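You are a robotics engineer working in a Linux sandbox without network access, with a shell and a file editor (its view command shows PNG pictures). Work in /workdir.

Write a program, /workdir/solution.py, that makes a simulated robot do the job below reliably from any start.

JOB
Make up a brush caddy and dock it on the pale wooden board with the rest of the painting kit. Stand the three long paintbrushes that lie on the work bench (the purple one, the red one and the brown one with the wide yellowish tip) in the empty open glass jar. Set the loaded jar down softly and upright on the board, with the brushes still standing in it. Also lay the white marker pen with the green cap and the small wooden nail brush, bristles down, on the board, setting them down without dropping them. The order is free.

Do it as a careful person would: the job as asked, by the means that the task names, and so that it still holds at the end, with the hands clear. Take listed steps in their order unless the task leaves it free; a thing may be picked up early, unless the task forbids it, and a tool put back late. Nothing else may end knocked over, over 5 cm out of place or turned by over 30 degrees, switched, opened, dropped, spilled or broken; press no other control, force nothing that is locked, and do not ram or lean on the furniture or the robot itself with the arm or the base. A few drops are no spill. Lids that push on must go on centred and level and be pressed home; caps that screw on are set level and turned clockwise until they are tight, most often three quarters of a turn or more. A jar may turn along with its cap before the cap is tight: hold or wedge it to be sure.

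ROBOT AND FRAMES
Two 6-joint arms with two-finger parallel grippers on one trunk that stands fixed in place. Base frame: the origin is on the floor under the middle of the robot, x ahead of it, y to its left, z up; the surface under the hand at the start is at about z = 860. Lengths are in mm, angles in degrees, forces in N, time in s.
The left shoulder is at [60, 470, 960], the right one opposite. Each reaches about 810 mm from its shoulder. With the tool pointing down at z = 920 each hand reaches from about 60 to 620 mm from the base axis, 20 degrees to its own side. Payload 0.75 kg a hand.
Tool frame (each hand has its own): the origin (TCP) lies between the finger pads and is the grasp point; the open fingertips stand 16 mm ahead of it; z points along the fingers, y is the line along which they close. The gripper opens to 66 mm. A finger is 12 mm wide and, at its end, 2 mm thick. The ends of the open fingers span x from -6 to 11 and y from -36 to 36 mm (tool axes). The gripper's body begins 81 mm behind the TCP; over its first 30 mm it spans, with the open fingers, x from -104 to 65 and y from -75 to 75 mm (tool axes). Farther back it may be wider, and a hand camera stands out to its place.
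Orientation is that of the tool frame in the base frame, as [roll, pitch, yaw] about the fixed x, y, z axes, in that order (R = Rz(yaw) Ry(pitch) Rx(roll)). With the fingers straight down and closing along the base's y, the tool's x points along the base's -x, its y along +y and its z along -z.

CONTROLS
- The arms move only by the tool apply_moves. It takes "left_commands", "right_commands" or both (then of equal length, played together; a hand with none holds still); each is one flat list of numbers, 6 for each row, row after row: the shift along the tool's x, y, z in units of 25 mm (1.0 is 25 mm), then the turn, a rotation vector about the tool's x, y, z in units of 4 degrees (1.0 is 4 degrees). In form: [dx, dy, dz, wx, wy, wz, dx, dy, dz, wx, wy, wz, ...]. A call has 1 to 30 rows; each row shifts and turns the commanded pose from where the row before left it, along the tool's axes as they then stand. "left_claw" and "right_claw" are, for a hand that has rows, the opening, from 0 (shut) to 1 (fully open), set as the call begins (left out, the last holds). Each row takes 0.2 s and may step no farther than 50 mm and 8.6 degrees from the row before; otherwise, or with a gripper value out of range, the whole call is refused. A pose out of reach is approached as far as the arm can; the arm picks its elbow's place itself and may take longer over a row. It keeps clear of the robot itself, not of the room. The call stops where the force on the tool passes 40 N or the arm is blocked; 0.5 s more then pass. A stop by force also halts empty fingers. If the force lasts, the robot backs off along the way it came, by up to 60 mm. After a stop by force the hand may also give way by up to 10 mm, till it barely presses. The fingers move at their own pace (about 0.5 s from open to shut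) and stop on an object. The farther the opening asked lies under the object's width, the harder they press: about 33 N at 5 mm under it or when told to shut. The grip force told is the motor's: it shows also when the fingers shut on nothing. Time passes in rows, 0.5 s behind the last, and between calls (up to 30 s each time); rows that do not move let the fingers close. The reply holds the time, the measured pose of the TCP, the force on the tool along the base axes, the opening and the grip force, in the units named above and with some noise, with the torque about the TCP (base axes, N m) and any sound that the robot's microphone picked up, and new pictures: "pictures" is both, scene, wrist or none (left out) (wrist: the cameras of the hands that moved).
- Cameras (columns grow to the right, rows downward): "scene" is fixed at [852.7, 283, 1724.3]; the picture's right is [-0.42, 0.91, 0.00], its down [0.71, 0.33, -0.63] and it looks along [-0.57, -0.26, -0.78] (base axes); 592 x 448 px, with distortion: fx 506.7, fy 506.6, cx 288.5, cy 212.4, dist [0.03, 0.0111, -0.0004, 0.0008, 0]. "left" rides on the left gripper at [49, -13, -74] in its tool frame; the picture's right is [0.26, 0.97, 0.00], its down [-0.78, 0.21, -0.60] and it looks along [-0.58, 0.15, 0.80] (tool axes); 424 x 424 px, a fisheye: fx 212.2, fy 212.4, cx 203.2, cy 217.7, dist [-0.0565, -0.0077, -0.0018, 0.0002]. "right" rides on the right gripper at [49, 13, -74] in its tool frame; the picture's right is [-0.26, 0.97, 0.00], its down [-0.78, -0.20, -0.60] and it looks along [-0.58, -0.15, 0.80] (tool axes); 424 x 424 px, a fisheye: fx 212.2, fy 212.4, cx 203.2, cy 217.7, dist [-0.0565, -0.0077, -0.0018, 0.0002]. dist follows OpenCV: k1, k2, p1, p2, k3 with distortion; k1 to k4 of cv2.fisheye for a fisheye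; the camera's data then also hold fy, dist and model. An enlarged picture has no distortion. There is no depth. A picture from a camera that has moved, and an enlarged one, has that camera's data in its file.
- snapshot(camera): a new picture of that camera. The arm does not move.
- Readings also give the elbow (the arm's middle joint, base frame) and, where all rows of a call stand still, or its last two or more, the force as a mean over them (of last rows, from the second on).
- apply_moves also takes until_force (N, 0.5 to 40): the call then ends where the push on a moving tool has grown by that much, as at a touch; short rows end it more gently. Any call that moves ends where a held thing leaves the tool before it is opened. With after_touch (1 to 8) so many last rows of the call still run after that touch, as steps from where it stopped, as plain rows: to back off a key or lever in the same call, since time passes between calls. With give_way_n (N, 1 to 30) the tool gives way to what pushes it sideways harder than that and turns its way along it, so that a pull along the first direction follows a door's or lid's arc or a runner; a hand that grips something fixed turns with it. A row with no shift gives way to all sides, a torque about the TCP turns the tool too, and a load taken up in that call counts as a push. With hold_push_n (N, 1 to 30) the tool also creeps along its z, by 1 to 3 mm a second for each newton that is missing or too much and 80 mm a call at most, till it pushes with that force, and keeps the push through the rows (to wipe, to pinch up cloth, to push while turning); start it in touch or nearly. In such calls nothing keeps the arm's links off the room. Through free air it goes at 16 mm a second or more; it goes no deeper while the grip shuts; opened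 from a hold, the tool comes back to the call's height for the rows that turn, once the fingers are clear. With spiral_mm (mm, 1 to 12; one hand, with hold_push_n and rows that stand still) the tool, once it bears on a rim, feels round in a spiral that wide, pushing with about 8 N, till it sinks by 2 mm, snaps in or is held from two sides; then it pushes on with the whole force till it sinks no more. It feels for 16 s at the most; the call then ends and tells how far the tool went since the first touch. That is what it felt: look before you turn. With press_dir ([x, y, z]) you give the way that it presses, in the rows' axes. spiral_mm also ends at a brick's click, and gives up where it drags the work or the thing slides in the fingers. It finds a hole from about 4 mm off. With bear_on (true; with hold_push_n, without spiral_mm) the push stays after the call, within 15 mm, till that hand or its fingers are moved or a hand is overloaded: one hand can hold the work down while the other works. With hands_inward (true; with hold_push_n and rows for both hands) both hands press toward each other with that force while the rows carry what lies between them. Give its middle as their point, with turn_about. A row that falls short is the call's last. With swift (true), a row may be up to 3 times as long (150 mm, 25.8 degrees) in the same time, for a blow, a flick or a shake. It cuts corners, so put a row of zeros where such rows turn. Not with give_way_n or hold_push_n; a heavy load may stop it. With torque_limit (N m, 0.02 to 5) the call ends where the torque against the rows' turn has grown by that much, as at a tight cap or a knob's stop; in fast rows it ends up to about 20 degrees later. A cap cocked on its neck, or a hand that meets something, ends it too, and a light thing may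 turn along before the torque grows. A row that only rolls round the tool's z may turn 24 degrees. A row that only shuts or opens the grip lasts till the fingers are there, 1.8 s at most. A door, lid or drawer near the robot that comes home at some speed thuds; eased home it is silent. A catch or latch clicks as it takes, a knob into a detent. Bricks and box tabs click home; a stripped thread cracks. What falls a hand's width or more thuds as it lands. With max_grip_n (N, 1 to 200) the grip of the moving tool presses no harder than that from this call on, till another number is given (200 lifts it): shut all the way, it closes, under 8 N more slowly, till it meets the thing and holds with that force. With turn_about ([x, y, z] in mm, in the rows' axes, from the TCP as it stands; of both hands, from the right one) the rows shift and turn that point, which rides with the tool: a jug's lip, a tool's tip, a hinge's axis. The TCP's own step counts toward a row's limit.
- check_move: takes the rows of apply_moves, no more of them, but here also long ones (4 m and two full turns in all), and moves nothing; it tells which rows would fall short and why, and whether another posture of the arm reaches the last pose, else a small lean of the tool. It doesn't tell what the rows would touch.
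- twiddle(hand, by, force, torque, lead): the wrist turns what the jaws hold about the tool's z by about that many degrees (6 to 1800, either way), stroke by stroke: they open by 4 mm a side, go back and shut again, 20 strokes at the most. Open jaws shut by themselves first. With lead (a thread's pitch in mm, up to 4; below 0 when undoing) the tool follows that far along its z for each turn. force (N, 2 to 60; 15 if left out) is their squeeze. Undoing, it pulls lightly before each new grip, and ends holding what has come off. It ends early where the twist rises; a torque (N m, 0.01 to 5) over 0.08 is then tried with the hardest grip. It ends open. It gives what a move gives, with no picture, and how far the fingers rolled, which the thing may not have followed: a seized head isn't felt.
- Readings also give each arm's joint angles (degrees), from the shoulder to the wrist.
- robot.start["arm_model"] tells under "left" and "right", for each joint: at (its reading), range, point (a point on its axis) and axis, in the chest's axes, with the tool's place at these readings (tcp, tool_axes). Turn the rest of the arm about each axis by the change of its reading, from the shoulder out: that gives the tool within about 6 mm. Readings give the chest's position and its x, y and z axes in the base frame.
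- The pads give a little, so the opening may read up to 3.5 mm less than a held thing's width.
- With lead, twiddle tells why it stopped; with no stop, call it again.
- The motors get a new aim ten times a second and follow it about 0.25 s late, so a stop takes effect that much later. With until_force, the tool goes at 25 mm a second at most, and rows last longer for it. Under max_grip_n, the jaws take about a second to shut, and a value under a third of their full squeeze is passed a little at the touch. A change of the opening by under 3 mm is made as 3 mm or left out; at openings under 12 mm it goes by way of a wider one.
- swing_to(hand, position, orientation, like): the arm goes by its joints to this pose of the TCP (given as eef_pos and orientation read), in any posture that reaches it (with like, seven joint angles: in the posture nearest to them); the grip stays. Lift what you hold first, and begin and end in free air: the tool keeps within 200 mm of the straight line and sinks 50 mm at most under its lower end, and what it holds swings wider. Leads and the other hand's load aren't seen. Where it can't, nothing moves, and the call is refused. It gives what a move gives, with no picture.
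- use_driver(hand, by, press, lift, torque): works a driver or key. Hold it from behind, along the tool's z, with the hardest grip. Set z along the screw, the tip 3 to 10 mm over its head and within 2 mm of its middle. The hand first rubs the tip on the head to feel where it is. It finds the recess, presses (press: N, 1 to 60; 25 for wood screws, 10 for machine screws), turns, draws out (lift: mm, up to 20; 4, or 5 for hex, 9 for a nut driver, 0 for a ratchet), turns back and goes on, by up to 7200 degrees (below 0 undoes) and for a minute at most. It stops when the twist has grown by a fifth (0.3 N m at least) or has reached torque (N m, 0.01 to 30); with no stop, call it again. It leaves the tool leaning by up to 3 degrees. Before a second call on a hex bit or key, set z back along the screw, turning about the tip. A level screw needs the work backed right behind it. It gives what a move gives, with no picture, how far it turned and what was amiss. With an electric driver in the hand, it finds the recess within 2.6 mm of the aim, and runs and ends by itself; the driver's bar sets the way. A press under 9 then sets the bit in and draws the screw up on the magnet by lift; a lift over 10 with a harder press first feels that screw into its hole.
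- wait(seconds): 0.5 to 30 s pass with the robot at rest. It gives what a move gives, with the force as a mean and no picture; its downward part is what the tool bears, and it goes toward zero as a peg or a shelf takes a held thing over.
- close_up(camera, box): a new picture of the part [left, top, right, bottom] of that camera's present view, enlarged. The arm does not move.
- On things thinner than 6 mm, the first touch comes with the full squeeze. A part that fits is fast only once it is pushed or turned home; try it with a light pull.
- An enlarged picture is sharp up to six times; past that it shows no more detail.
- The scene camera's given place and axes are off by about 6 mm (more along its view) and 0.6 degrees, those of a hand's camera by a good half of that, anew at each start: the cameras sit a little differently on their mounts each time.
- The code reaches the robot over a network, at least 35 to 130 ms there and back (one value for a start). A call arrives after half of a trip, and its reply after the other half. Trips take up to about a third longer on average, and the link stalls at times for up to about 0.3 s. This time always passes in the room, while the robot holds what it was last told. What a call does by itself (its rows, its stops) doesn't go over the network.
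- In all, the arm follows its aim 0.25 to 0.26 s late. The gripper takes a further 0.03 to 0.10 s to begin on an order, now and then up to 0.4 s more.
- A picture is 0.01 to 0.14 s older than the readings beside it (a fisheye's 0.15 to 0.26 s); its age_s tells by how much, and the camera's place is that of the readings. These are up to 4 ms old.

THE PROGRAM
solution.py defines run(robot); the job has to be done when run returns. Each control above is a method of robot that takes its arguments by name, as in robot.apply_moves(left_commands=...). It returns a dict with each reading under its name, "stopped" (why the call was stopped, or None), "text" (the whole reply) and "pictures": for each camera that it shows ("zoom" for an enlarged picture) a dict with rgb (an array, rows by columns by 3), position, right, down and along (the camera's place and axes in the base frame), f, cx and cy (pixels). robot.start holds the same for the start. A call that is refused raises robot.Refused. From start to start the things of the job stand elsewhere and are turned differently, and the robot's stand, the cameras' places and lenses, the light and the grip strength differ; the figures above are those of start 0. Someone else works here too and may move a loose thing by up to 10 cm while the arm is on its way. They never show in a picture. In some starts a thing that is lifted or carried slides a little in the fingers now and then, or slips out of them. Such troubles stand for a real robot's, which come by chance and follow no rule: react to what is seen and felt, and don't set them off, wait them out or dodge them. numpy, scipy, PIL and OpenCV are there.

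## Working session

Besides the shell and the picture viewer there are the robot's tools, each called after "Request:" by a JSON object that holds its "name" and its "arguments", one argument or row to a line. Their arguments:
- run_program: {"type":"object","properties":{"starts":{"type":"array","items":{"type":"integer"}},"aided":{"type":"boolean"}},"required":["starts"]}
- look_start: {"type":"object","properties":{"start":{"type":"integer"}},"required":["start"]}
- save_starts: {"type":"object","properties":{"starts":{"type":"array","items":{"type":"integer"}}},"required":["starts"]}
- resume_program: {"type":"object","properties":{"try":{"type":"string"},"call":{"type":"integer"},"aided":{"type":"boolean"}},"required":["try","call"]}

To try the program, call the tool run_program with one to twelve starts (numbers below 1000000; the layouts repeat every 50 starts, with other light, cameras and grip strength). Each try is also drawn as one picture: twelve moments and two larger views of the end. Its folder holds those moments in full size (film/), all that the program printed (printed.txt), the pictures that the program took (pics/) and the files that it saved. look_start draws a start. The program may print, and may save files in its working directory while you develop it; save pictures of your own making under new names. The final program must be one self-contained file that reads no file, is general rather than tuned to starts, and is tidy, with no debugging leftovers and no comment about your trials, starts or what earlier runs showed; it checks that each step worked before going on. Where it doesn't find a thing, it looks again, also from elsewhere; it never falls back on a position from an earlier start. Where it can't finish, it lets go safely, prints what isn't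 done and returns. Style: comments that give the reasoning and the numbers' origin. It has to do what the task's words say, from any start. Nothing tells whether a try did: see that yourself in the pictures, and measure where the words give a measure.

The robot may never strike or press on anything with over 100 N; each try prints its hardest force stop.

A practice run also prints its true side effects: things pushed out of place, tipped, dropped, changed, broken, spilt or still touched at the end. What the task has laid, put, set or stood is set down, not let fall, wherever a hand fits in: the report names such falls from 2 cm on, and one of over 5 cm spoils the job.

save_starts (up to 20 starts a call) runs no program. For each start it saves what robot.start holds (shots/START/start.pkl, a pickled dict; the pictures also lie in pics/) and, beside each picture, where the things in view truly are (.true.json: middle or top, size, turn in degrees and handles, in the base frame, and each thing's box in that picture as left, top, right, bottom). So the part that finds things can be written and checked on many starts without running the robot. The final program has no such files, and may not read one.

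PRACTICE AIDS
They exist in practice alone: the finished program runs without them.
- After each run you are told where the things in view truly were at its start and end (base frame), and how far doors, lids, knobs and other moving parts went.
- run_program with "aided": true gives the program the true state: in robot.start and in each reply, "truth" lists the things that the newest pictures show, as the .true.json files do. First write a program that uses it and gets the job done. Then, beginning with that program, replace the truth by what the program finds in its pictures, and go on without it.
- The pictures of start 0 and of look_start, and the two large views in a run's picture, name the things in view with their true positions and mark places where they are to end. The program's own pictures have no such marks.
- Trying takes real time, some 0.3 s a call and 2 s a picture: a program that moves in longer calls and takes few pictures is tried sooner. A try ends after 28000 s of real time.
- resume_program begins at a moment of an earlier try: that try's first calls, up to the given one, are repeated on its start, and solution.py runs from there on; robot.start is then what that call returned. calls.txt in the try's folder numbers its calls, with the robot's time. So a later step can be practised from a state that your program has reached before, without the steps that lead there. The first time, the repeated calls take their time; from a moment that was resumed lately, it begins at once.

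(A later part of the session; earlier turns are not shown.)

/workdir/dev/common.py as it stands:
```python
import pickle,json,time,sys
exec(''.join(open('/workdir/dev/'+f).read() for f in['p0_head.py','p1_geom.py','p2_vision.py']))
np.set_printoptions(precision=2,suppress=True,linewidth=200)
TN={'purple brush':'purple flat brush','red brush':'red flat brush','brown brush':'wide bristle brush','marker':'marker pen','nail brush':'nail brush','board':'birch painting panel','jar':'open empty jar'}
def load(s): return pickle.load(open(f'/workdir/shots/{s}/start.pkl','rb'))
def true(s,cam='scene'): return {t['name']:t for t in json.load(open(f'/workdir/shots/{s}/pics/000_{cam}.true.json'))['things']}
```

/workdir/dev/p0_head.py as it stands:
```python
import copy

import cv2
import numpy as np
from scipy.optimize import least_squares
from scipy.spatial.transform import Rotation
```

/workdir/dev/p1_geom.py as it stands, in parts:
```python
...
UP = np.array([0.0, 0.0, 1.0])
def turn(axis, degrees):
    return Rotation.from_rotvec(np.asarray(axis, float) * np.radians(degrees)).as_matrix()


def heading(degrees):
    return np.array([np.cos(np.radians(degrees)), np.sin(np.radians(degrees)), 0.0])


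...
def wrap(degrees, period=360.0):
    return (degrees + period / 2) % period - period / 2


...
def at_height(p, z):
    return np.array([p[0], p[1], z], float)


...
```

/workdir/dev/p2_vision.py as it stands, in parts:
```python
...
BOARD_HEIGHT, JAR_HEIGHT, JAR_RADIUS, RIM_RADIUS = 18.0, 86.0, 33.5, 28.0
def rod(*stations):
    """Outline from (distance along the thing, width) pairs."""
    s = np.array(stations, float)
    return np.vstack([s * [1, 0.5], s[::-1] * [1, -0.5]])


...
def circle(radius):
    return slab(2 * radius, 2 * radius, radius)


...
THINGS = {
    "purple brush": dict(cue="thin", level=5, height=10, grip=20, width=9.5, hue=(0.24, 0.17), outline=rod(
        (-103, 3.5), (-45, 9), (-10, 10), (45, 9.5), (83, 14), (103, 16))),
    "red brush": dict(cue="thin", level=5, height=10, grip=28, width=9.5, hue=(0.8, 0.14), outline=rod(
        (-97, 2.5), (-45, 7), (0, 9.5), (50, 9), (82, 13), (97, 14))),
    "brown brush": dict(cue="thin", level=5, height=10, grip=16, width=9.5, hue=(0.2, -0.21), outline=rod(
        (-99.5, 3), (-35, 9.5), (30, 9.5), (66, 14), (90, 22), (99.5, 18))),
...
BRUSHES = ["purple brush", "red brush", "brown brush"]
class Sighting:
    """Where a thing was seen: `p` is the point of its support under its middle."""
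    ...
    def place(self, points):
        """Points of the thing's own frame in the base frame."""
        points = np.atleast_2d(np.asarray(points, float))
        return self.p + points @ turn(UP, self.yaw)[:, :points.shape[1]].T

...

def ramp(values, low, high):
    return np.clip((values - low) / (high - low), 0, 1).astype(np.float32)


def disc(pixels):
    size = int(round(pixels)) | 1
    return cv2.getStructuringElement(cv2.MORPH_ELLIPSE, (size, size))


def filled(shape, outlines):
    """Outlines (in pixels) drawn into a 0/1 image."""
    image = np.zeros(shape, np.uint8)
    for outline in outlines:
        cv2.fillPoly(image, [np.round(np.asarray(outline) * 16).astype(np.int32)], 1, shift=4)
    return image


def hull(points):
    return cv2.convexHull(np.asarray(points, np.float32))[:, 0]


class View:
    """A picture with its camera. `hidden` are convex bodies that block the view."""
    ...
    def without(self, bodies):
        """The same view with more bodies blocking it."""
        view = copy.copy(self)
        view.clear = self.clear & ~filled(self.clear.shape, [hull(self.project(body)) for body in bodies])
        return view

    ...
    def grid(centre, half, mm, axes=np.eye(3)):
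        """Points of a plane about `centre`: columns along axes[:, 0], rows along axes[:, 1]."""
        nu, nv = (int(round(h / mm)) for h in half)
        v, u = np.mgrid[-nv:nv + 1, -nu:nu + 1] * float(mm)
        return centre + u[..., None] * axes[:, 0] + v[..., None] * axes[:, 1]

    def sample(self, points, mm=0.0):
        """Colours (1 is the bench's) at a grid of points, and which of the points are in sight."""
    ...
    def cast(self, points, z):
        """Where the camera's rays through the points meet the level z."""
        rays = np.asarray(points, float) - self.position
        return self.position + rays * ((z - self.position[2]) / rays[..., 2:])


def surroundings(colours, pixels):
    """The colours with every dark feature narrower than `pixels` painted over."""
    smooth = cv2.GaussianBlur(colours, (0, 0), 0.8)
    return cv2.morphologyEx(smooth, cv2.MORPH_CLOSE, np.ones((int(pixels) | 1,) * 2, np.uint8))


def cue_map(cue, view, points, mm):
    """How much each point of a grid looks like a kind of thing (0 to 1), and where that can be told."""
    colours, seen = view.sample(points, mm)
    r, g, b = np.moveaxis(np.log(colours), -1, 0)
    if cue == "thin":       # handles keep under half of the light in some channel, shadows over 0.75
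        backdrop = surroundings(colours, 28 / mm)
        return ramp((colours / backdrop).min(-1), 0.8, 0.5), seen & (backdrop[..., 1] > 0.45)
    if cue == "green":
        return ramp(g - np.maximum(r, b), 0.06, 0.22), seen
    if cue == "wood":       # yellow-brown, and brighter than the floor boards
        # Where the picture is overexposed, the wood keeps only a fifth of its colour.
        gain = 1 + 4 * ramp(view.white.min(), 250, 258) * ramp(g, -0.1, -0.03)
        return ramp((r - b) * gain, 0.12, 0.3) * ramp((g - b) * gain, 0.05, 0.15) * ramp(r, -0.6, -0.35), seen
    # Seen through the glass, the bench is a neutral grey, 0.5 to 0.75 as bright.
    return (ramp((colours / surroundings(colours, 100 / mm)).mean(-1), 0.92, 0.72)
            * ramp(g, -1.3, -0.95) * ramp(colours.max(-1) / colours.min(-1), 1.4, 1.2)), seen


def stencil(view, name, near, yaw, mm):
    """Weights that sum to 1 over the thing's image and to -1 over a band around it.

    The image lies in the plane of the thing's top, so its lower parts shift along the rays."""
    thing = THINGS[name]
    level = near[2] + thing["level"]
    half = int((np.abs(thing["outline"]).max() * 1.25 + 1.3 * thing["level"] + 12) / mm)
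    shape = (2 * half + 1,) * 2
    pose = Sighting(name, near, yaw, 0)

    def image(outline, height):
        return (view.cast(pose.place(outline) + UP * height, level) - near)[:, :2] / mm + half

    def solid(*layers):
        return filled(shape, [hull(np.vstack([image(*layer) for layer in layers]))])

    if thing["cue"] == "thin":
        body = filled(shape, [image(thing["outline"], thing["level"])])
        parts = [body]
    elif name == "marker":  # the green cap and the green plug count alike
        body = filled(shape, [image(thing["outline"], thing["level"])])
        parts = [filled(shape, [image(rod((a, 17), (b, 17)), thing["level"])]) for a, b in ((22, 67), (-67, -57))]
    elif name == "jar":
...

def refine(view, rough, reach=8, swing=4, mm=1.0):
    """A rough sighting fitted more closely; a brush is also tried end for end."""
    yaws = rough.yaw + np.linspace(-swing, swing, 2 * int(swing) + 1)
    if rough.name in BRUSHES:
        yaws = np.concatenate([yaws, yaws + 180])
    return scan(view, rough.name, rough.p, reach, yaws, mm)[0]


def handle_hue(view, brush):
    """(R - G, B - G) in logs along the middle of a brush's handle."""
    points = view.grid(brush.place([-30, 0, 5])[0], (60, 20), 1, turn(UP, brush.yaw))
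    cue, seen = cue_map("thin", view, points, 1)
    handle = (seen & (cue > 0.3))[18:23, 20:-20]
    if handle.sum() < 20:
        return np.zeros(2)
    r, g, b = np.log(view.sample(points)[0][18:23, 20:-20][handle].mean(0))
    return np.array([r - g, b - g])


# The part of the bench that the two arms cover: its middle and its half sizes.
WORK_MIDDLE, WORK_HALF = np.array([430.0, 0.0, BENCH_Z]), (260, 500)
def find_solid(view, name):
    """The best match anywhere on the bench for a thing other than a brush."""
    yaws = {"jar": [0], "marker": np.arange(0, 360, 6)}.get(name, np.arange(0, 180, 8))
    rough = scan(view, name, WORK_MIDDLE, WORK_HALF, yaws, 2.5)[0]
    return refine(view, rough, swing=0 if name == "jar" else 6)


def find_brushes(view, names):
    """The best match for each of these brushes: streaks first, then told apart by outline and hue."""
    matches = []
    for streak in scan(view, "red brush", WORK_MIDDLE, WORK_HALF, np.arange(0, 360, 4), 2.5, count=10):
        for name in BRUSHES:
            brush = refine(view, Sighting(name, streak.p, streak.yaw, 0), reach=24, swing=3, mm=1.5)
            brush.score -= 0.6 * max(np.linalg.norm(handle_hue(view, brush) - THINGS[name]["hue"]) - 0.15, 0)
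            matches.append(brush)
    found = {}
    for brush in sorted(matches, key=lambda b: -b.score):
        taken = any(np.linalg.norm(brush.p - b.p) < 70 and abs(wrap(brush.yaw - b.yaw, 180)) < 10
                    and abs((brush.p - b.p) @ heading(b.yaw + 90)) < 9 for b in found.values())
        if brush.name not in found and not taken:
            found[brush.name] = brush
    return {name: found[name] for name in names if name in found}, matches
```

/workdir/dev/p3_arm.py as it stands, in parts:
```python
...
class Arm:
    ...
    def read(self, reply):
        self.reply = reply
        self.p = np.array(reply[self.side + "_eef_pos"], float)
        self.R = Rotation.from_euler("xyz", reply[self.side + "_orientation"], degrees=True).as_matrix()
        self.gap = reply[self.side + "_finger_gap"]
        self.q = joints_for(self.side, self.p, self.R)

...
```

View /workdir/view/a.png

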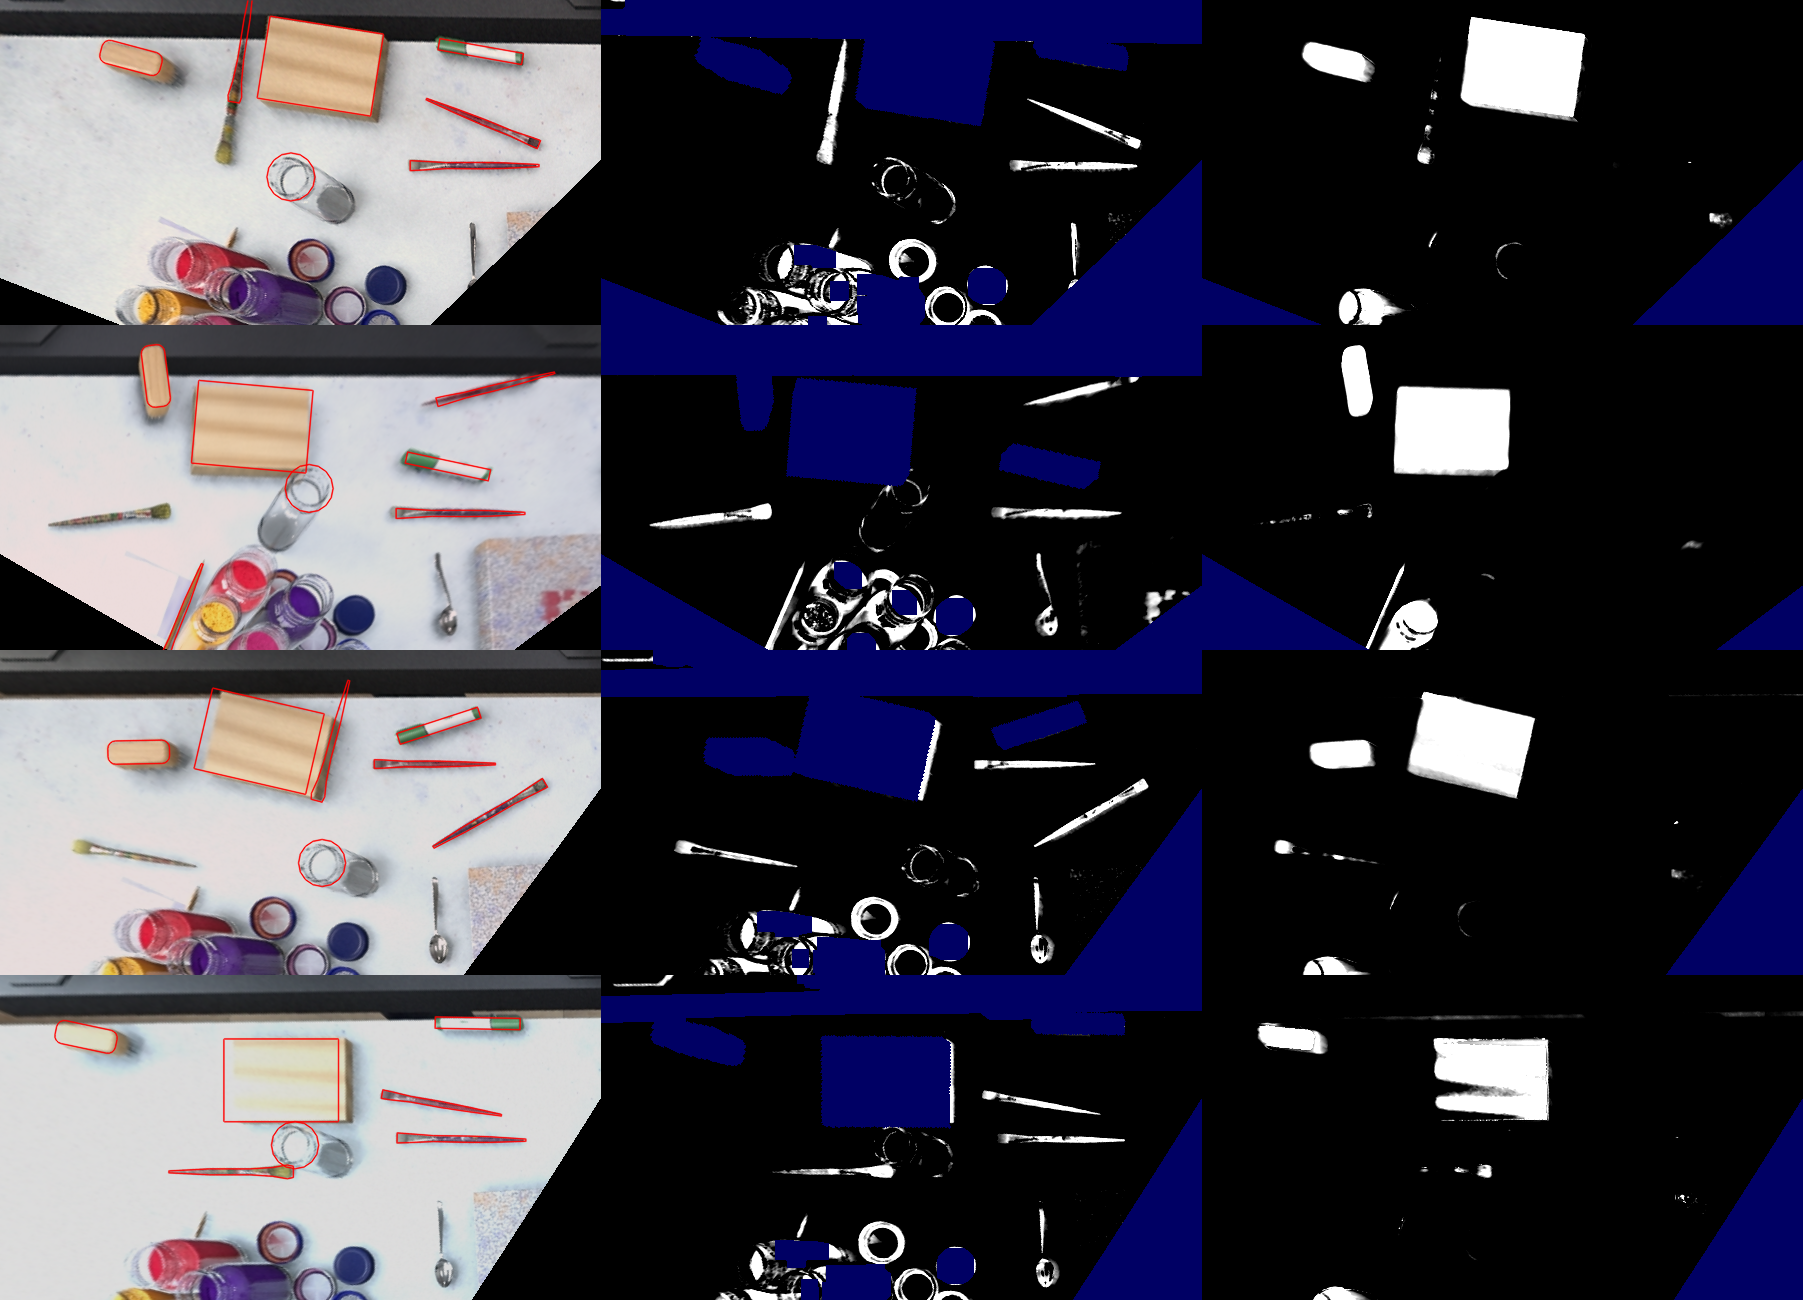

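```bash
cd /workdir && python - <<'E'
s=open('dev/p2_vision.py').read()
a=s.index('def cue_map'); b=s.index('def refine')
s=s[:a]+'''def cue_map(cue, view, points, mm):
    """How much each point of a grid looks like a kind of thing: 0 to 1, UNSURE where it can't be told."""
    colours, seen = view.sample(points, mm)
    r, g, b = np.moveaxis(np.log(colours), -1, 0)
    if cue == "thin":       # handles keep under half of the light in some channel, shadows over 0.75
        backdrop = surroundings(colours, 28 / mm)
        likeness, sure = ramp((colours / backdrop).min(-1), 0.8, 0.5), backdrop[..., 1] > 0.45
    elif cue == "green":
        likeness, sure = ramp(g - np.maximum(r, b), 0.06, 0.22), True
    elif cue == "wood":     # where the picture is overexposed, wood keeps only a fifth of its colour
        gain = 1 + 4 * ramp(view.white.min(), 250, 258) * ramp(g, -0.1, -0.03)
        likeness = ramp((r - b) * gain, 0.12, 0.3) * ramp((g - b) * gain, 0.05, 0.15)
        # Dark wood may be a side in the shade or the floor beyond the bench.
        likeness, sure = likeness * (1 - (1 - UNSURE) * ramp(r, -0.45, -0.7)), True
    else:                   # seen through the glass, the bench is a neutral grey, 0.5 to 0.75 as bright
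        likeness = (ramp((colours / surroundings(colours, 100 / mm)).mean(-1), 0.92, 0.72)
                    * ramp(g, -1.3, -0.95) * ramp(colours.max(-1) / colours.min(-1), 1.4, 1.2))
        sure = True
    return np.where(seen & sure, likeness, UNSURE).astype(np.float32)


def stencil(view, name, near, yaw, mm):
    """Weights that sum to 1 over the thing's image and to -1 over a band around it.

    The image lies in a level plane through the thing, so its other parts shift along the rays."""
    thing = THINGS[name]
    outline, level = thing["outline"], thing["level"]
    half = int((np.abs(outline).max() * 1.25 + 1.3 * level + 14) / mm)
    shape = (2 * half + 1,) * 2
    pose = Sighting(name, near, yaw, 0)

    def image(outline, height):
        return (view.cast(pose.place(outline) + UP * height, near[2] + level) - near)[:, :2] / mm + half

    def solid(*layers):
        return filled(shape, [hull(np.vstack([image(*layer) for layer in layers]))])

    def piece(first, last):
        return solid((rod((first, 30), (last, 30)), level))

    if name in BRUSHES:     # the head counts as much as the handle: a pencil has none
        core = filled(shape, [image(outline, level)])
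        body = cv2.dilate(filled(shape, [image(outline, h) for h in (1, level, 9)]), disc(3 / mm))
        parts = [core & piece(-110, 62), core & piece(62, 110)]
    elif name == "marker":  # the green cap and the green plug count alike
        core = filled(shape, [image(outline, level)])
        parts = [core & piece(22, 68), core & piece(-68, -57)]
        body = parts[0] | parts[1]
    elif name == "jar":
        body = (solid((circle(RIM_RADIUS), JAR_HEIGHT), (circle(RIM_RADIUS), 70))
                | solid((circle(RIM_RADIUS), 72), (circle(JAR_RADIUS), 60), (circle(JAR_RADIUS - 1), 3)))
        parts = [solid((circle(JAR_RADIUS - 3), 3)), body]
    else:                   # the nail brush's wood ends 16 mm above the bench, where its bristles begin
        body = solid((outline, level), (outline, 16 if name == "nail brush" else 0))
        parts = [body & ~cv2.erode(body, disc(24 / mm))]
    band = cv2.dilate(body, disc(14 / mm)) & ~body
    weights = sum(part / max(part.sum(), 1) for part in parts) / len(parts) - band / band.sum()
    rows, columns = np.nonzero(weights)
    dv, du = np.abs(rows - half).max(), np.abs(columns - half).max()
    return weights[half - dv:half + dv + 1, half - du:half + du + 1].astype(np.float32)


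def correlate(cue, weights, reach):
    """Scores for shifts of up to `reach` pixels (columns, rows) about the middle of the cue map."""
    v, u = (np.array(cue.shape) - weights.shape) // 2 - reach[::-1]
    return cv2.matchTemplate(cue[v:cue.shape[0] - v, u:cue.shape[1] - u], weights, cv2.TM_CCORR)


def scan(view, name, near, reach, yaws, mm, count=1):
    """The best matches of a thing within `reach` (x, y in mm) of `near`, at the given yaws."""
    thing = THINGS[name]
    stencils = [stencil(view, name, near, yaw, mm) for yaw in yaws]
    reach = np.round(np.broadcast_to(reach, 2) / mm).astype(int)
    half = (reach + np.max([s.shape[::-1] for s in stencils], axis=0) // 2) * mm
    cue = cue_map(thing["cue"], view, view.grid(near + UP * thing["level"], half, mm), mm)
    scores = np.array([correlate(cue, weights, reach) for weights in stencils])
    best, which = scores.max(0), scores.argmax(0)
    found = []
    for _ in range(count):
        v, u = np.unravel_index(best.argmax(), best.shape)
        found.append(Sighting(name, near + np.array([u - reach[0], v - reach[1], 0]) * mm,
                              yaws[which[v, u]], best[v, u]))
        # Rule out this match, and the same streak matched farther along itself.
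        gone = found[-1].place(rod((-150, 22), (150, 22)))
        best[filled(best.shape, [(gone - near)[:, :2] / mm + reach]) > 0] = -1
    return found


'''+s[b:]
s=s.replace('''    cue, seen = cue_map("thin", view, points, 1)
    handle = (seen & (cue > 0.3))[18:23, 20:-20]''','''    handle = cue_map("thin", view, points, 1)[18:23, 20:-20] > UNSURE + 0.01''')
s=s.replace('''def ramp(values''','''UNSURE = 0.35       # a point out of sight speaks neither for a thing nor against it


def ramp(values''')
s=s.replace('''        cv2.fillPoly(image, [np.round''','''        cv2.fillPoly(image, [np.round''')
open('dev/p2_vision.py','w').write(s)
E
export OMP_NUM_THREADS=1; (python /tmp/t5.py 0 20 > /tmp/a.txt & python /tmp/t5.py 20 40 > /tmp/b.txt; wait); cat /tmp/a.txt /tmp/b.txt
```

```text
 0|boa   3  1   0 0.80|nai   0 -0   3 0.81|mar  -1 -1   0 0.69|jar   0 -0   0 0.63|pur   0 -1  -1 0.76/0.72|red  49  1   1 0.50/0.54|bro  -1  0   0 0.85/0.59
 1|boa   1  1   1 0.61|nai  -1 -1   3 0.63|mar   1 -0  -1 0.65|jar  17  2   0 0.33|pur   0  0  -1 0.73/0.70|red   0  1   0 0.84/0.51|bro  -0  1   1 0.82/0.58
 2|boa  -0  2   1 0.84|nai   0  0   1 0.81|mar  -1 -2   0 0.73|jar   1 -0   0 0.60|pur   6 -1   1 0.76/0.72|red   1 -0   1 0.94/0.58|bro  -0 -0   1 0.88/0.58
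 3|boa  -0 -2   0 0.76|nai   1  0  -1 0.82|mar   1  0   2 0.70|jar   1 -0   0 0.60|pur   2  0   1 0.80/0.76|red   6  1   0 0.92/0.59|bro   0 -0   0 0.88/0.55
 4|boa  -2  0   1 0.75|nai   0  1   3 0.79|mar  -1  0   1 0.68|jar  -0 -0   0 0.65|pur   4  0   1 0.57/0.73|red  -0  0   1 0.80/0.55|bro  11  0   1 0.78/0.38
 5|boa   0  1   0 0.81|nai   0 -0  -1 0.85|mar   1 -0  -1 0.68|jar  -0 -1   0 0.64|pur   3 -1   0 0.66/0.74|red   3  0   0 0.89/0.54|bro  -0  0  -1 0.90/0.47
 6|boa   0  3   0 0.68|nai  -1 -0  -1 0.74|mar  -1 -1   0 0.75|jar   1 -0   0 0.57|pur   0 -1  -1 0.83/0.73|red   2 -1   0 0.81/0.58|bro   0  1   0 0.86/0.65
 7|boa   0 -2   0 0.77|nai   0 -0  -1 0.91|mar   0 -0  -1 0.68|jar  -0 -0   0 0.59|pur  -0 -0  -1 0.85/0.69|red   1  0   0 0.90/0.61|bro   2  0   0 0.91/0.69
 8|boa   2  1   1 0.66|nai  -2  0   0 0.90|mar   4  0   0 0.66|jar  -1  0   0 0.78|pur  -9  1   0 0.70/0.69|red   9  1   0 0.69/0.52|bro   2  1   0 0.85/0.52
 9|boa   2 -2   0 0.75|nai  -0  0  -3 0.85|mar  -0 -1  -2 0.57|jar   0  1   0 0.62|pur   4 -0   0 0.75/0.71|red   0  0  -1 0.79/0.62|bro   2 -0   0 0.92/0.55
10|boa  -0 -1  -3 0.60|nai   0 -0  -2 0.86|mar   1  0   0 0.48|jar  -1 -2   0 0.71|pur   2  1   1 0.73/0.74|red  56 -2  -1 0.53/0.52|bro  -0  1   0 0.88/0.50
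11|boa  -0  1   0 0.77|nai  -0  0   0 0.76|mar   3 -0  -2 0.64|jar  -0  1   0 0.63|pur   0  0  -1 0.82/0.72|red   1  0   0 0.89/0.60|bro   0  0   0 0.89/0.66
12|boa  -1  1   0 0.81|nai   0 -0   1 0.76|mar   1 -1  -1 0.73|jar   0  1   0 0.59|pur -12 -0   0 0.59/0.71|red   0 -1  -1 0.79/0.52|bro  -1  0   0 0.84/0.46
13|boa  -0 -1   1 0.78|nai  -1  1   1 0.92|mar  -1 -2   0 0.72|jar   2  4   0 0.53|pur -24 -0-179 0.62/0.71|red   5 -1   0 0.84/0.58|bro   1 -0   0 0.91/0.53
14|boa  -0  0  -2 0.60|nai   0  0  -3 0.77|mar  -1  0   0 0.75|jar   1 -0   0 0.64|pur   2  1   0 0.82/0.55|red   1  0   0 0.81/0.57|bro   0  0   1 0.64/0.65
15|boa   1 -1   2 0.63|nai   0  1  -1 0.86|mar   2 -1   0 0.46|jar  -4  4   0 0.60|pur   6  1  -1 0.87/0.66|red   1 -0   0 0.76/0.62|bro   2 -1  -1 0.81/0.68
16|boa  -1 -2  -1 0.83|nai   0  0  -1 0.90|mar  -0 -1  -1 0.70|jar   0 -1   0 0.77|pur   0 -0   1 0.76/0.68|red  -1 -1  -1 0.85/0.58|bro  -0 -0   0 0.91/0.53
17|boa   1  2   0 0.64|nai  -0 -0   3 0.73|mar   4 -0  -1 0.63|jar   5 -5   0 0.47|pur   6 -1   0 0.77/0.66|red   2 -0  -1 0.88/0.57|bro   3 -0   0 0.77/0.56
18|boa  -2 -1   0 0.76|nai  -0 -0  -2 0.81|mar   1 -0   1 0.54|jar   1 -1   0 0.52|pur -42 -0-180 0.61/0.60|red  -1  1  -1 0.79/0.40|bro   0 -0   0 0.68/0.57
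19|boa  -0  2   1 0.71|nai  -0 -0   3 0.73|mar   3 -1   1 0.63|jar  -0  1   0 0.59|pur  -0  1   1 0.91/0.66|red  -0  0   1 0.85/0.65|bro  -0  0   0 0.79/0.76
20|boa  -1  0   1 0.77|nai   0  1   2 0.82|mar  -3 -0   0 0.68|jar   4 -2   0 0.51|pur -23 -2-178 0.73/0.65|red   1  1   0 0.93/0.57|bro  -1 -1   1 0.91/0.53
21|boa  -1 -2   0 0.74|nai  -1 -0   0 0.89|mar   8 -2  -1 0.65|jar   1 -1   0 0.62|pur -14 -1-180 0.69/0.72|red  -0  0   0 0.77/0.53|bro   1 -0  -1 0.88/0.61
22|boa   0 -0  -1 0.76|nai   0 -0   0 0.87|mar   4 -1   0 0.61|jar  -0  2   0 0.63|pur   1  0   1 0.82/0.75|red   3 -1   0 0.79/0.61|bro  -0 -0   0 0.89/0.66
23|boa   2  3  -1 0.71|nai   0 -0   1 0.85|mar   3 -2   1 0.54|jar   1 -2   0 0.66|pur  -1  0   1 0.80/0.74|red   2 -1  -1 0.88/0.60|bro   1 -0   0 0.89/0.63
24|boa   2  2   1 0.64|nai  -0 -0   0 0.81|mar   0 -0   0 0.74|jar  -0  0   0 0.60|pur   1 -1   0 0.68/0.72|red   1  0   1 0.79/0.55|bro  -1  0   0 0.87/0.49
25|boa  -0 -0  -1 0.69|nai   0 -0   0 0.89|mar   6 -1   0 0.50|jar   1-11   0 0.46|pur  -0  0   0 0.66/0.76|red   0  0   0 0.74/0.58|bro   0  1  -1 0.89/0.50
26|boa  -3 13  -7 0.39|nai  -1 -1  -5 0.63|mar   6 -1   1 0.54|jar  -1 -4   0 0.47|pur   3 -1   2 0.55/0.57|red  -0 -2   0 0.63/0.35|bro   0  1   1 0.63/0.36
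27|boa   0 -0   0 0.69|nai  -1 -0   1 0.68|mar   3 -1  -1 0.56|jar  -1  1   0 0.58|pur  -1 -2   0 0.67/0.74|red  -2  1   0 0.79/0.55|bro  -1  0   0 0.83/0.50
28|boa   1  1   1 0.75|nai   1 -0   1 0.87|mar   2 -1   1 0.67|jar   0 -1   0 0.65|pur  -2  0   0 0.83/0.72|red  -0  1   0 0.90/0.58|bro  -0  1   1 0.88/0.68
29|boa   0 -0   1 0.69|nai   0 -0   2 0.86|mar  -1 -1  -2 0.65|jar  -0  3   0 0.76|pur  -0  0   0 0.71/0.69|red   1 -1   0 0.79/0.52|bro   1  0  -1 0.82/0.52
30|boa  -0  1  -1 0.80|nai  -1  0   0 0.94|mar   1 -0  -2 0.57|jar   3  2   0 0.73|pur   3 -0   1 0.76/0.73|red   0 -0   1 0.87/0.56|bro  -0  0   0 0.90/0.57
31|boa   4  1   1 0.73|nai  -0 -2   0 0.79|mar   1 -4   1 0.55|jar  -0 -0   0 0.47|pur -16 -1-178 0.82/0.75|red   3  1   0 0.89/0.61|bro   3 -1   1 0.93/0.74
32|boa  -1  0   0 0.83|nai  -1  0   0 0.89|mar   1 -1   0 0.68|jar  -1 -1   0 0.56|pur  -1 -1   0 0.80/0.76|red  -1 -0   0 0.86/0.60|bro   0  0   0 0.95/0.67
33|boa   2 -1   0 0.74|nai  -0 -0  -2 0.82|mar   4 -1  -1 0.48|jar  -1 -0   0 0.62|pur  -1 -0   0 0.71/0.71|red  -1  1   0 0.79/0.58|bro  -0 -1   0 0.85/0.55
34|boa   1  0   0 0.79|nai  -0  0  -2 0.86|mar   8 -2  -1 0.59|jar  -0 -1   0 0.68|pur   1  0   0 0.83/0.74|red  -1 -0   0 0.76/0.60|bro   1  0   0 0.89/0.63
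35|boa   1 -3  -1 0.79|nai  -0  0   0 0.88|mar  -2  0  -2 0.57|jar  -0  0   0 0.70|pur   1  0  -1 0.93/0.68|red   0  0   0 0.94/0.52|bro   2 -1   0 0.88/0.77
36|boa   2 -1  -1 0.61|nai  -1 -0   2 0.58|mar   8 -1   0 0.60|jar  -2  3   0 0.53|pur  -1 -0   0 0.71/0.72|red   0 -0   0 0.68/0.64|bro   1 -0   1 0.94/0.55
37|boa  -1 -2   0 0.77|nai  -0 -0  -1 0.90|mar   0 -2   0 0.78|jar  -1  0   0 0.72|pur   3 -1   1 0.76/0.68|red   4  0   0 0.89/0.56|bro   2 -0   0 0.82/0.55
38|boa  -1  0   2 0.67|nai   0 -1   2 0.82|mar  -0 -0   0 0.76|jar  -3  0   0 0.60|pur   0  1   0 0.67/0.67|red   1  1   0 0.82/0.52|bro  -0 -0   2 0.80/0.54
39|boa  -1 -0   1 0.79|nai  -1  1   1 0.82|mar   3 -4   1 0.55|jar  -1  0   0 0.65|pur  -0 -0   1 0.73/0.73|red   1 -2   1 0.86/0.57|bro  -0  1   0 0.88/0.50
```

```bash
cd /workdir && python - <<'E'
s=open('dev/p2_vision.py').read()
s=s.replace('''    if name in BRUSHES:     # the head counts as much as the handle: a pencil has none
''','''    if name in BRUSHES:     # by length, not by area, or the slender end would hardly count
''').replace("parts = [core & piece(-110, 62), core & piece(62, 110)]","parts = [core & piece(u, u + 35) for u in range(-105, 105, 35)]")
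s=s.replace("ramp((colours / backdrop).min(-1), 0.8, 0.5)","ramp((colours / backdrop).min(-1), *THIN)")
s=s.replace("UNSURE = 0.35 ","THIN = eval(__import__('os').environ.get('THIN','(0.8,0.5)'))\nUNSURE = 0.35 ")
open('dev/p2_vision.py','w').write(s)
E
cat > /tmp/t7.py <<'E'
exec(open('/workdir/dev/common.py').read())
cam={**pickle.load(open('/tmp/cam0.pkl','rb')),**pickle.load(open('/tmp/cam20.pkl','rb'))}
def seen_at(s,v,t):
    x=cam[s]; P=np.array(t['centre']); c=v.position
    return at_height(v.cast(c+x[:3]+(P-c)@Rotation.from_rotvec(np.radians(x[3:])).as_matrix().T,P[2]),860)
if __name__=='__main__':
  E={n:[] for n in BRUSHES}
  for s in range(40):
    d=load(s); T=true(s); v=View(d['pictures']['scene'])
    for n in BRUSHES:
        t=T[TN[n]]; p=seen_at(s,v,t)
        a=scan(v,n,p,60,t['yaw']+np.arange(-3,3.1),1.5)[0]; b=scan(v,n,p,60,t['yaw']+180+np.arange(-3,3.1),1.5)[0]
        E[n].append([(a.p-p)@heading(t['yaw']),a.score,a.score-b.score])
  for n in E:
    e=np.array(E[n]); print(n,'along',np.percentile(e[:,0],[0,10,50,90,100]).round(),'score',np.percentile(e[:,1],[0,10,50]),'flip',np.sort(e[:,2])[:6],np.argsort(e[:,2])[:4])
E
export OMP_NUM_THREADS=1; for t in "(0.8,0.5)" "(0.85,0.6)" "(0.8,0.62)" "(0.88,0.68)"; do echo $t; THIN=$t python /tmp/t7.py; done
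```

```text
(0.8,0.5)
purple brush along [-3. -1.  1.  5.  7.] score [0.66 0.72 0.82] flip [-0.02  0.04  0.06  0.07  0.07  0.07] [ 5 31 35 20]
red brush along [-20.   0.   5.  11.  20.] score [0.69 0.76 0.85] flip [0.05 0.06 0.06 0.08 0.08 0.08] [10 13 31 15]
brown brush along [ 0.  0.  3.  6. 11.] score [0.56 0.73 0.85] flip [0.09 0.13 0.14 0.15 0.16 0.16] [26 36  4  1]
(0.85,0.6)
purple brush along [-3. -2.  0.  3.  6.] score [0.77 0.81 0.89] flip [0.01 0.04 0.05 0.07 0.07 0.07] [ 5 31 35  3]
red brush along [-20.  -1.   2.   7.  10.] score [0.74 0.81 0.91] flip [0.02 0.05 0.05 0.08 0.08 0.08] [10  5 31 21]
brown brush along [-5. -0.  1.  4.  9.] score [0.71 0.84 0.9 ] flip [0.14 0.14 0.15 0.15 0.17 0.17] [26 36  4 32]
(0.8,0.62)
purple brush along [-3. -2.  0.  3.  6.] score [0.75 0.81 0.91] flip [0.01 0.04 0.06 0.07 0.07 0.08] [ 5 31 35 20]
red brush along [-22.  -0.   2.   8.  11.] score [0.75 0.81 0.92] flip [0.03 0.06 0.06 0.08 0.08 0.09] [10 31  5 21]
brown brush along [-1.  0.  2.  3. 12.] score [0.7  0.86 0.9 ] flip [0.13 0.14 0.16 0.16 0.17 0.18] [26 36 32  4]
(0.88,0.68)
purple brush along [-4. -2.  0.  3.  4.] score [0.82 0.84 0.91] flip [0.04 0.05 0.05 0.06 0.06 0.07] [ 5 31 35 21]
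red brush along [-20.  -1.   2.   5.   8.] score [0.76 0.86 0.93] flip [-0.01  0.02  0.04  0.07  0.08  0.08] [10  5 31 35]
brown brush along [-11.  -1.   1.   3.   8.] score [0.8  0.87 0.9 ] flip [0.12 0.14 0.14 0.15 0.16 0.16] [36 32  4  6]
```

```bash
cd /workdir && python - <<'E'
s=open('dev/p2_vision.py').read()
s=s.replace("THIN = eval(__import__('os').environ.get('THIN','(0.8,0.5)'))\n","").replace("*THIN)","0.85, 0.6)")
s=s.replace("handles keep under half of the light in some channel, shadows over 0.75","brushes keep under 0.6 of the light in some channel, shadows over 0.85")
a=s.index('def refine'); b=s.index('# The part of the bench')
s=s[:a]+'''def strip(view, brush):
    """Colours and cue on a strip along a brush, in 1 mm steps: 25 rows across it, 191 columns along."""
    points = view.grid(brush.p + UP * 5, (125, 30), 1, turn(UP, brush.yaw))
    return view.sample(points)[0][18:-18, 30:-30], cue_map("thin", view, points, 1)[18:-18, 30:-30]


def refine(view, rough, reach=8, swing=4, mm=1.0):
    """A rough sighting fitted more closely. A brush is also tried end for end: the head is the wider end."""
    yaws = rough.yaw + np.linspace(-swing, swing, 2 * int(swing) + 1)
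    fit = scan(view, rough.name, rough.p, reach, yaws, mm)[0]
    if rough.name not in BRUSHES:
        return fit

    def merit(brush):
        cue = strip(view, brush)[1]
        return brush.score + 0.4 * (cue[:, -30:].mean() - cue[:, :30].mean())

    return max(fit, scan(view, rough.name, rough.p, reach, yaws + 180, mm)[0], key=merit)


def handle_hue(view, brush):
    """(R - G, B - G) in logs along the middle of a brush's handle."""
    colours, cue = (a[10:15, 40:130] for a in strip(view, brush))
    if np.sum(cue > 0.5) < 20:
        return np.zeros(3)
    r, g, b = np.log(colours[cue > 0.5].mean(0))
    return np.array([r - g, b - g, r])


'''+s[b:]
open('dev/p2_vision.py','w').write(s)
E
cat > /tmp/t8.py <<'E'
exec(open('/tmp/t7.py').read().replace("__name__=='__main__'","0"))
for s in range(int(sys.argv[1]),int(sys.argv[2])):
    d=load(s); T=true(s); v=View(d['pictures']['scene'])
    F={n:find_solid(v,n) for n in ['board','nail brush','marker']}
    v2=v.without([F[n].body(3) for n in F])
    for c in scan(v2,'red brush',WORK_MIDDLE,WORK_HALF,np.arange(0,360,4),2.5,count=8):
        h=handle_hue(v2,c); n=min(BRUSHES,key=lambda n:np.linalg.norm(h[:2]-THINGS[n]['hue']))
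        f=refine(v2,Sighting(n,c.p,c.yaw,0),reach=24,swing=3,mm=1.5); h=handle_hue(v2,f)
        t=T[TN[n]]; e=(f.p-seen_at(s,v,t))@turn(UP,t['yaw']); ok=abs(e[0])<40 and abs(e[1])<10
        print('OK' if ok else 'NO',n[:3],'%.2f'%f.score,s,h,f.p[:2].round(),'E',round(e[0]),round(wrap(f.yaw-t['yaw'])))
E
export OMP_NUM_THREADS=1; (python /tmp/t8.py 0 20 > /tmp/a.txt & python /tmp/t8.py 20 40 > /tmp/b.txt; wait); cat /tmp/a.txt /tmp/b.txt >/tmp/c.txt; for n in pur red bro; do grep -c "OK $n" /tmp/c.txt; grep "OK $n" /tmp/c.txt | sort -k3 | head -6; grep "NO $n" /tmp/c.txt | sort -rk3 | head -14; done; echo; grep OK /tmp/c.txt | awk '{if ($(NF)>5||$(NF)<-5||$(NF-1)>10||$(NF-1)<-10) print}'; grep "OK bro" /tmp/c.txt | cut -d[ -f2 | cut -d] -f1 | sort -k3 -n | tail -5
```

```text
40
OK pur 0.77 26 [ 0.13  0.21 -0.63] [432. 254.] E 4 1
OK pur 0.79 36 [ 0.27  0.14 -0.74] [474. 338.] E 2 0
OK pur 0.80 13 [ 0.14  0.08 -0.67] [592. 190.] E -2 0
OK pur 0.80 4 [ 0.22  0.21 -0.7 ] [425. 188.] E -1 1
OK pur 0.81 24 [ 0.26  0.18 -0.81] [411. 184.] E -1 1
OK pur 0.82 38 [ 0.25  0.17 -0.79] [354. 211.] E 3 1
NO pur 0.84 1 [ 0.53  0.07 -0.52] [382. 275.] E 21 1
NO pur 0.80 33 [ 0.57  0.13 -0.53] [402. 352.] E -55 -22
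NO pur 0.76 26 [ 0.47  0.15 -0.43] [375. 214.] E 46 -8
NO pur 0.54 3 [ 0.22  0.04 -0.66] [348. 321.] E -50 -10
NO pur 0.44 18 [ 0.28 -0.02 -0.69] [ 635. -286.] E 517 -1
NO pur 0.44 15 [ 0.06  0.26 -1.16] [692.  20.] E -93 145
NO pur 0.41 20 [ 0.22 -0.   -0.77] [442. 268.] E -140 -4
NO pur 0.40 39 [ 0.18  0.01 -0.62] [372. 154.] E 232 -162
NO pur 0.40 35 [ 0.17  0.02 -0.78] [406. 423.] E 108 -17
NO pur 0.40 29 [ 0.23  0.35 -1.05] [ 657. -157.] E 440 26
NO pur 0.39 23 [ 0.09  0.01 -0.61] [343. 315.] E -22 -41
NO pur 0.38 8 [ 0.11  0.07 -0.69] [496. 368.] E -96 -3
NO pur 0.38 8 [ 0.01  0.02 -0.46] [665. 338.] E -66 91
NO pur 0.38 20 [ 0.08  0.07 -0.79] [484. 218.] E -85 -6
37
OK red 0.71 10 [ 0.4   0.13 -0.8 ] [275. 297.] E 9 -180
OK red 0.78 36 [ 0.67  0.07 -0.5 ] [305. 366.] E 5 0
OK red 0.80 0 [ 0.57  0.09 -0.39] [317. 399.] E 3 0
OK red 0.81 21 [ 0.66  0.08 -0.53] [326. 319.] E 4 0
OK red 0.84 8 [ 0.83  0.12 -0.49] [372. 355.] E 0 0
OK red 0.85 34 [ 0.71  0.16 -0.66] [322. 276.] E 2 0
NO red 0.42 5 [ 0.61  0.12 -0.55] [392. 144.] E -74 -3
NO red 0.37 10 [ 0.65  0.06 -0.22] [634. -95.] E -459 -145
NO red 0.33 33 [ 0.78  0.05 -0.14] [610. -66.] E 344 142
NO red 0.33 29 [ 0.88  0.13 -0.31] [ 590. -214.] E 333 -165
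NO red 0.31 26 [ 0.97  0.05 -0.24] [ 684. -224.] E 390 110
NO red 0.30 15 [ 0.51  0.08 -0.46] [ 708. -104.] E 300 139
NO red 0.30 12 [ 0.83  0.01 -0.36] [ 642. -220.] E -441 -108
NO red 0.29 3 [ 0.88  0.08 -0.17] [ 648. -168.] E -443 -148
NO red 0.29 17 [ 0.86  0.17 -0.45] [ 622. -149.] E -181 -112
NO red 0.29 17 [ 0.71  0.17 -0.42] [ 668. -148.] E -227 148
NO red 0.29 13 [ 1.01  0.12 -0.26] [640. -72.] E -380 -50
NO red 0.28 39 [ 0.95  0.08 -0.14] [ 645. -112.] E 382 29
NO red 0.28 21 [ 0.87  0.12 -0.23] [ 610. -112.] E 150 -73
NO red 0.27 18 [ 1.04  0.19 -0.35] [ 561. -266.] E -469 -8
41
OK bro 0.58 35 [ 0.12 -0.38 -0.4 ] [ 445. -251.] E 31 177
OK bro 0.71 26 [ 0.01 -0.09 -0.45] [ 485. -102.] E 10 0
OK bro 0.78 14 [ 0.12 -0.13 -0.42] [ 498. -270.] E 9 0
OK bro 0.84 18 [ 0.16 -0.14 -0.42] [ 426. -338.] E 1 0
OK bro 0.84 38 [ 0.19 -0.19 -0.57] [ 382. -295.] E 2 3
OK bro 0.84 4 [ 0.19 -0.15 -0.9 ] [ 343. -222.] E -5 0
NO bro 0.63 15 [ 0.29 -0.38 -0.44] [ 698. -211.] E -111 64
NO bro 0.62 13 [ 0.33 -0.45 -0.38] [ 690. -158.] E 12 52
NO bro 0.61 29 [ 0.29 -0.4  -0.36] [ 638. -301.] E -121 85
NO bro 0.60 10 [ 0.25 -0.33 -0.46] [ 644. -194.] E 93 -119
NO bro 0.58 25 [ 0.25 -0.32 -0.37] [ 697. -202.] E 174 -92
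NO bro 0.56 36 [ 0.09 -0.43 -0.58] [ 464. -131.] E 61 178
NO bro 0.55 9 [ 0.08 -0.42 -0.55] [ 394. -118.] E 62 177
NO bro 0.55 30 [ 0.31 -0.48 -0.35] [ 532. -133.] E 87 88
NO bro 0.48 31 [ 0.06 -0.1  -0.62] [428. 122.] E -408 -154
NO bro 0.45 32 [ 0.11 -0.28 -0.75] [ 346. -322.] E 79 176
NO bro 0.45 28 [ 0.08 -0.23 -0.72] [ 378. -256.] E 52 177
NO bro 0.44 35 [ 0.1  -0.07 -0.6 ] [ 452. -146.] E -74 -7
NO bro 0.44 17 [ 0.05 -0.03 -0.73] [674. 270.] E -370 95
NO bro 0.43 6 [ 0.05 -0.08 -0.75] [422. 438.] E -509 -20

OK red 0.71 10 [ 0.4   0.13 -0.8 ] [275. 297.] E 9 -180
OK bro 0.58 35 [ 0.12 -0.38 -0.4 ] [ 445. -251.] E 31 177
 0.18 -0.17 -0.42
 0.17 -0.23 -0.41
 0.19 -0.22 -0.41
 0.12 -0.38 -0.4 
 0.12 -0.16 -0.35
```

```bash
cd /workdir && python - <<'E'
s=open('dev/p2_vision.py').read()
a=s.index('def refine'); b=s.index('# The part of the bench')
s=s[:a]+'''def refine(view, rough, reach=8, swing=4, mm=1.0):
    """A rough sighting fitted more closely. A brush is also tried end for end."""
    yaws = rough.yaw + np.linspace(-swing, swing, 2 * int(swing) + 1)
    if rough.name not in BRUSHES:
        return scan(view, rough.name, rough.p, reach, yaws, mm)[0]
    fits = [scan(view, rough.name, rough.p, reach, yaws + flip, mm)[0] for flip in (0, 180)]
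    for fit in fits:        # the head is the wider end; a pencil has no wider end
        cue = strip(view, fit)[1]
        fit.score += 0.4 * (cue[:, -30:].mean() - cue[:, :30].mean())
    return max(fits, key=lambda fit: fit.score)


def hue_errors(view, brush):
    """How far the colour of a streak's handle lies from that of each brush."""
    colours, cue = (a[10:15, 40:130] for a in strip(view, brush))
    if np.sum(cue > 0.5) < 20:
        return dict.fromkeys(BRUSHES, 1.0)
    r, g, b = np.log(colours[cue > 0.5].mean(0))
    hue = np.array([r - g, b - g]) / max(-g, 0.3)       # per unit of darkness, so that blur doesn't matter
    return {name: np.linalg.norm(hue - THINGS[name]["hue"]) for name in BRUSHES}


'''+s[b:]
a=s.index('def find_brushes')
s=s[:a]+'''def find_brushes(view):
    """The best match for each brush: dark streaks are found first, then named by their colour."""
    found = {}
    for streak in scan(view, "red brush", WORK_MIDDLE, WORK_HALF, np.arange(0, 360, 4), 2.5, count=7):
        streak = refine(view, streak, reach=45, swing=3, mm=1.5)
        errors = hue_errors(view, streak)
        streak.name = min(errors, key=errors.get)
        brush = refine(view, streak, reach=24, swing=1, mm=1.5)
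        brush.score -= max(errors[brush.name] - 0.2, 0)
        if DEBUG: DEBUG.append((brush,errors))
        if brush.name not in found or brush.score > found[brush.name].score:
            found[brush.name] = brush
            view = view.without([brush.body(3)])
    return found
DEBUG=[]
'''
s=s.replace("hue=(0.24, 0.17)","hue=(0.22, 0.17)").replace("hue=(0.8, 0.14)","hue=(0.56, 0.1)").replace("hue=(0.2, -0.21)","hue=(0.22, -0.25)")
open('dev/p2_vision.py','w').write(s)
E
cat > /tmp/t8.py <<'E'
exec(open('/tmp/t7.py').read().replace("__name__=='__main__'","0"))
for s in range(int(sys.argv[1]),int(sys.argv[2])):
    d=load(s); T=true(s); v=View(d['pictures']['scene'])
    F={n:find_solid(v,n) for n in ['board','nail brush','marker']}
    v2=v.without([F[n].body(3) for n in F]); DEBUG[:]=[0]
    B=find_brushes(v2)
    for f,h in DEBUG[1:]:
        n=f.name
        t=T[TN[n]]; e=(f.p-seen_at(s,v,t))@turn(UP,t['yaw']); ok=abs(e[0])<40 and abs(e[1])<10
        print('OK' if ok else 'NO',n[:3],'%.2f'%f.score,s,np.array(list(h.values())),f.p[:2].round(),'E',round(e[0]),round(wrap(f.yaw-t['yaw'])))
E
export OMP_NUM_THREADS=1; (python /tmp/t8.py 0 20 > /tmp/a.txt & python /tmp/t8.py 20 40 > /tmp/b.txt; wait); cat /tmp/a.txt /tmp/b.txt >/tmp/c.txt; for n in pur red bro; do grep -c "OK $n" /tmp/c.txt; grep "OK $n" /tmp/c.txt | sort -k3 | head -5; grep "NO $n" /tmp/c.txt | sort -rk3 | head -6; done; echo; grep OK /tmp/c.txt | awk '{if ($(NF)>5||$(NF)<-5||$(NF-1)>10||$(NF-1)<-10) print}'
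```

```text
42
OK pur -0.53 31 [1. 1. 1.] [422. 158.] E 36 178
OK pur -0.55 21 [1. 1. 1.] [446. 204.] E 19 -174
OK pur 0.79 13 [0.09 0.39 0.35] [592. 190.] E -2 0
OK pur 0.83 26 [0.12 0.42 0.53] [432. 254.] E 4 1
OK pur 0.84 4 [0.06 0.34 0.48] [425. 188.] E -1 1
NO pur 0.65 10 [0.13 0.23 0.37] [274. 297.] E -42 -165
NO pur 0.63 33 [0.16 0.33 0.56] [632.  66.] E 155 -67
NO pur 0.55 33 [0.15 0.37 0.57] [637.  74.] E 160 -148
NO pur 0.54 18 [0.17 0.38 0.25] [ 635. -286.] E 517 -1
NO pur 0.52 1 [0.1  0.33 0.33] [674. -60.] E -286 171
NO pur 0.49 29 [0.12 0.43 0.53] [ 657. -157.] E 440 26
39
OK red 0.82 0 [0.39 0.04 0.51] [317. 399.] E 3 0
OK red 0.86 36 [0.37 0.04 0.47] [305. 366.] E 5 0
OK red 0.91 21 [0.35 0.03 0.46] [326. 319.] E 4 0
OK red 0.91 26 [0.31 0.07 0.52] [376. 221.] E 5 0
OK red 0.92 8 [0.42 0.07 0.53] [372. 355.] E 0 0
NO red 0.59 37 [0.3  0.13 0.35] [658.   2.] E -237 -69
NO red 0.53 3 [0.23 0.15 0.36] [602. -72.] E -343 -144
NO red 0.52 26 [0.21 0.19 0.33] [629. -41.] E 219 139
NO red 0.52 10 [0.23 0.16 0.5 ] [668. -95.] E -467 32
NO red 0.49 14 [0.23 0.18 0.33] [632. -52.] E 267 129
NO red 0.43 18 [0.53 0.19 0.65] [ 561. -266.] E -469 -8
40
OK bro 0.92 26 [0.38 0.59 0.21] [ 485. -102.] E 10 0
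OK bro 0.98 14 [0.42 0.47 0.03] [ 498. -270.] E 9 0
OK bro 1.02 18 [0.42 0.45 0.05] [ 426. -338.] E 1 0
OK bro 1.04 4 [0.32 0.45 0.1 ] [ 343. -222.] E -5 0
OK bro 1.05 38 [0.43 0.48 0.02] [ 382. -295.] E 2 3
NO bro 0.61 10 [0.61 0.57 0.22] [ 644. -194.] E 93 -119
NO bro 0.41 6 [0.64 0.58 0.25] [ 666. -154.] E 129 140
NO bro 0.41 22 [0.41 0.45 0.04] [ 627. -211.] E 235 -176
NO bro 0.40 15 [0.7  0.63 0.31] [ 698. -211.] E -111 64
NO bro 0.39 23 [0.26 0.5  0.25] [576. 224.] E 529 -85
NO bro 0.38 12 [0.34 0.41 0.09] [ 682. -198.] E -16 -12

OK pur -0.55 21 [1. 1. 1.] [446. 204.] E 19 -174
OK pur -0.53 31 [1. 1. 1.] [422. 158.] E 36 178
```

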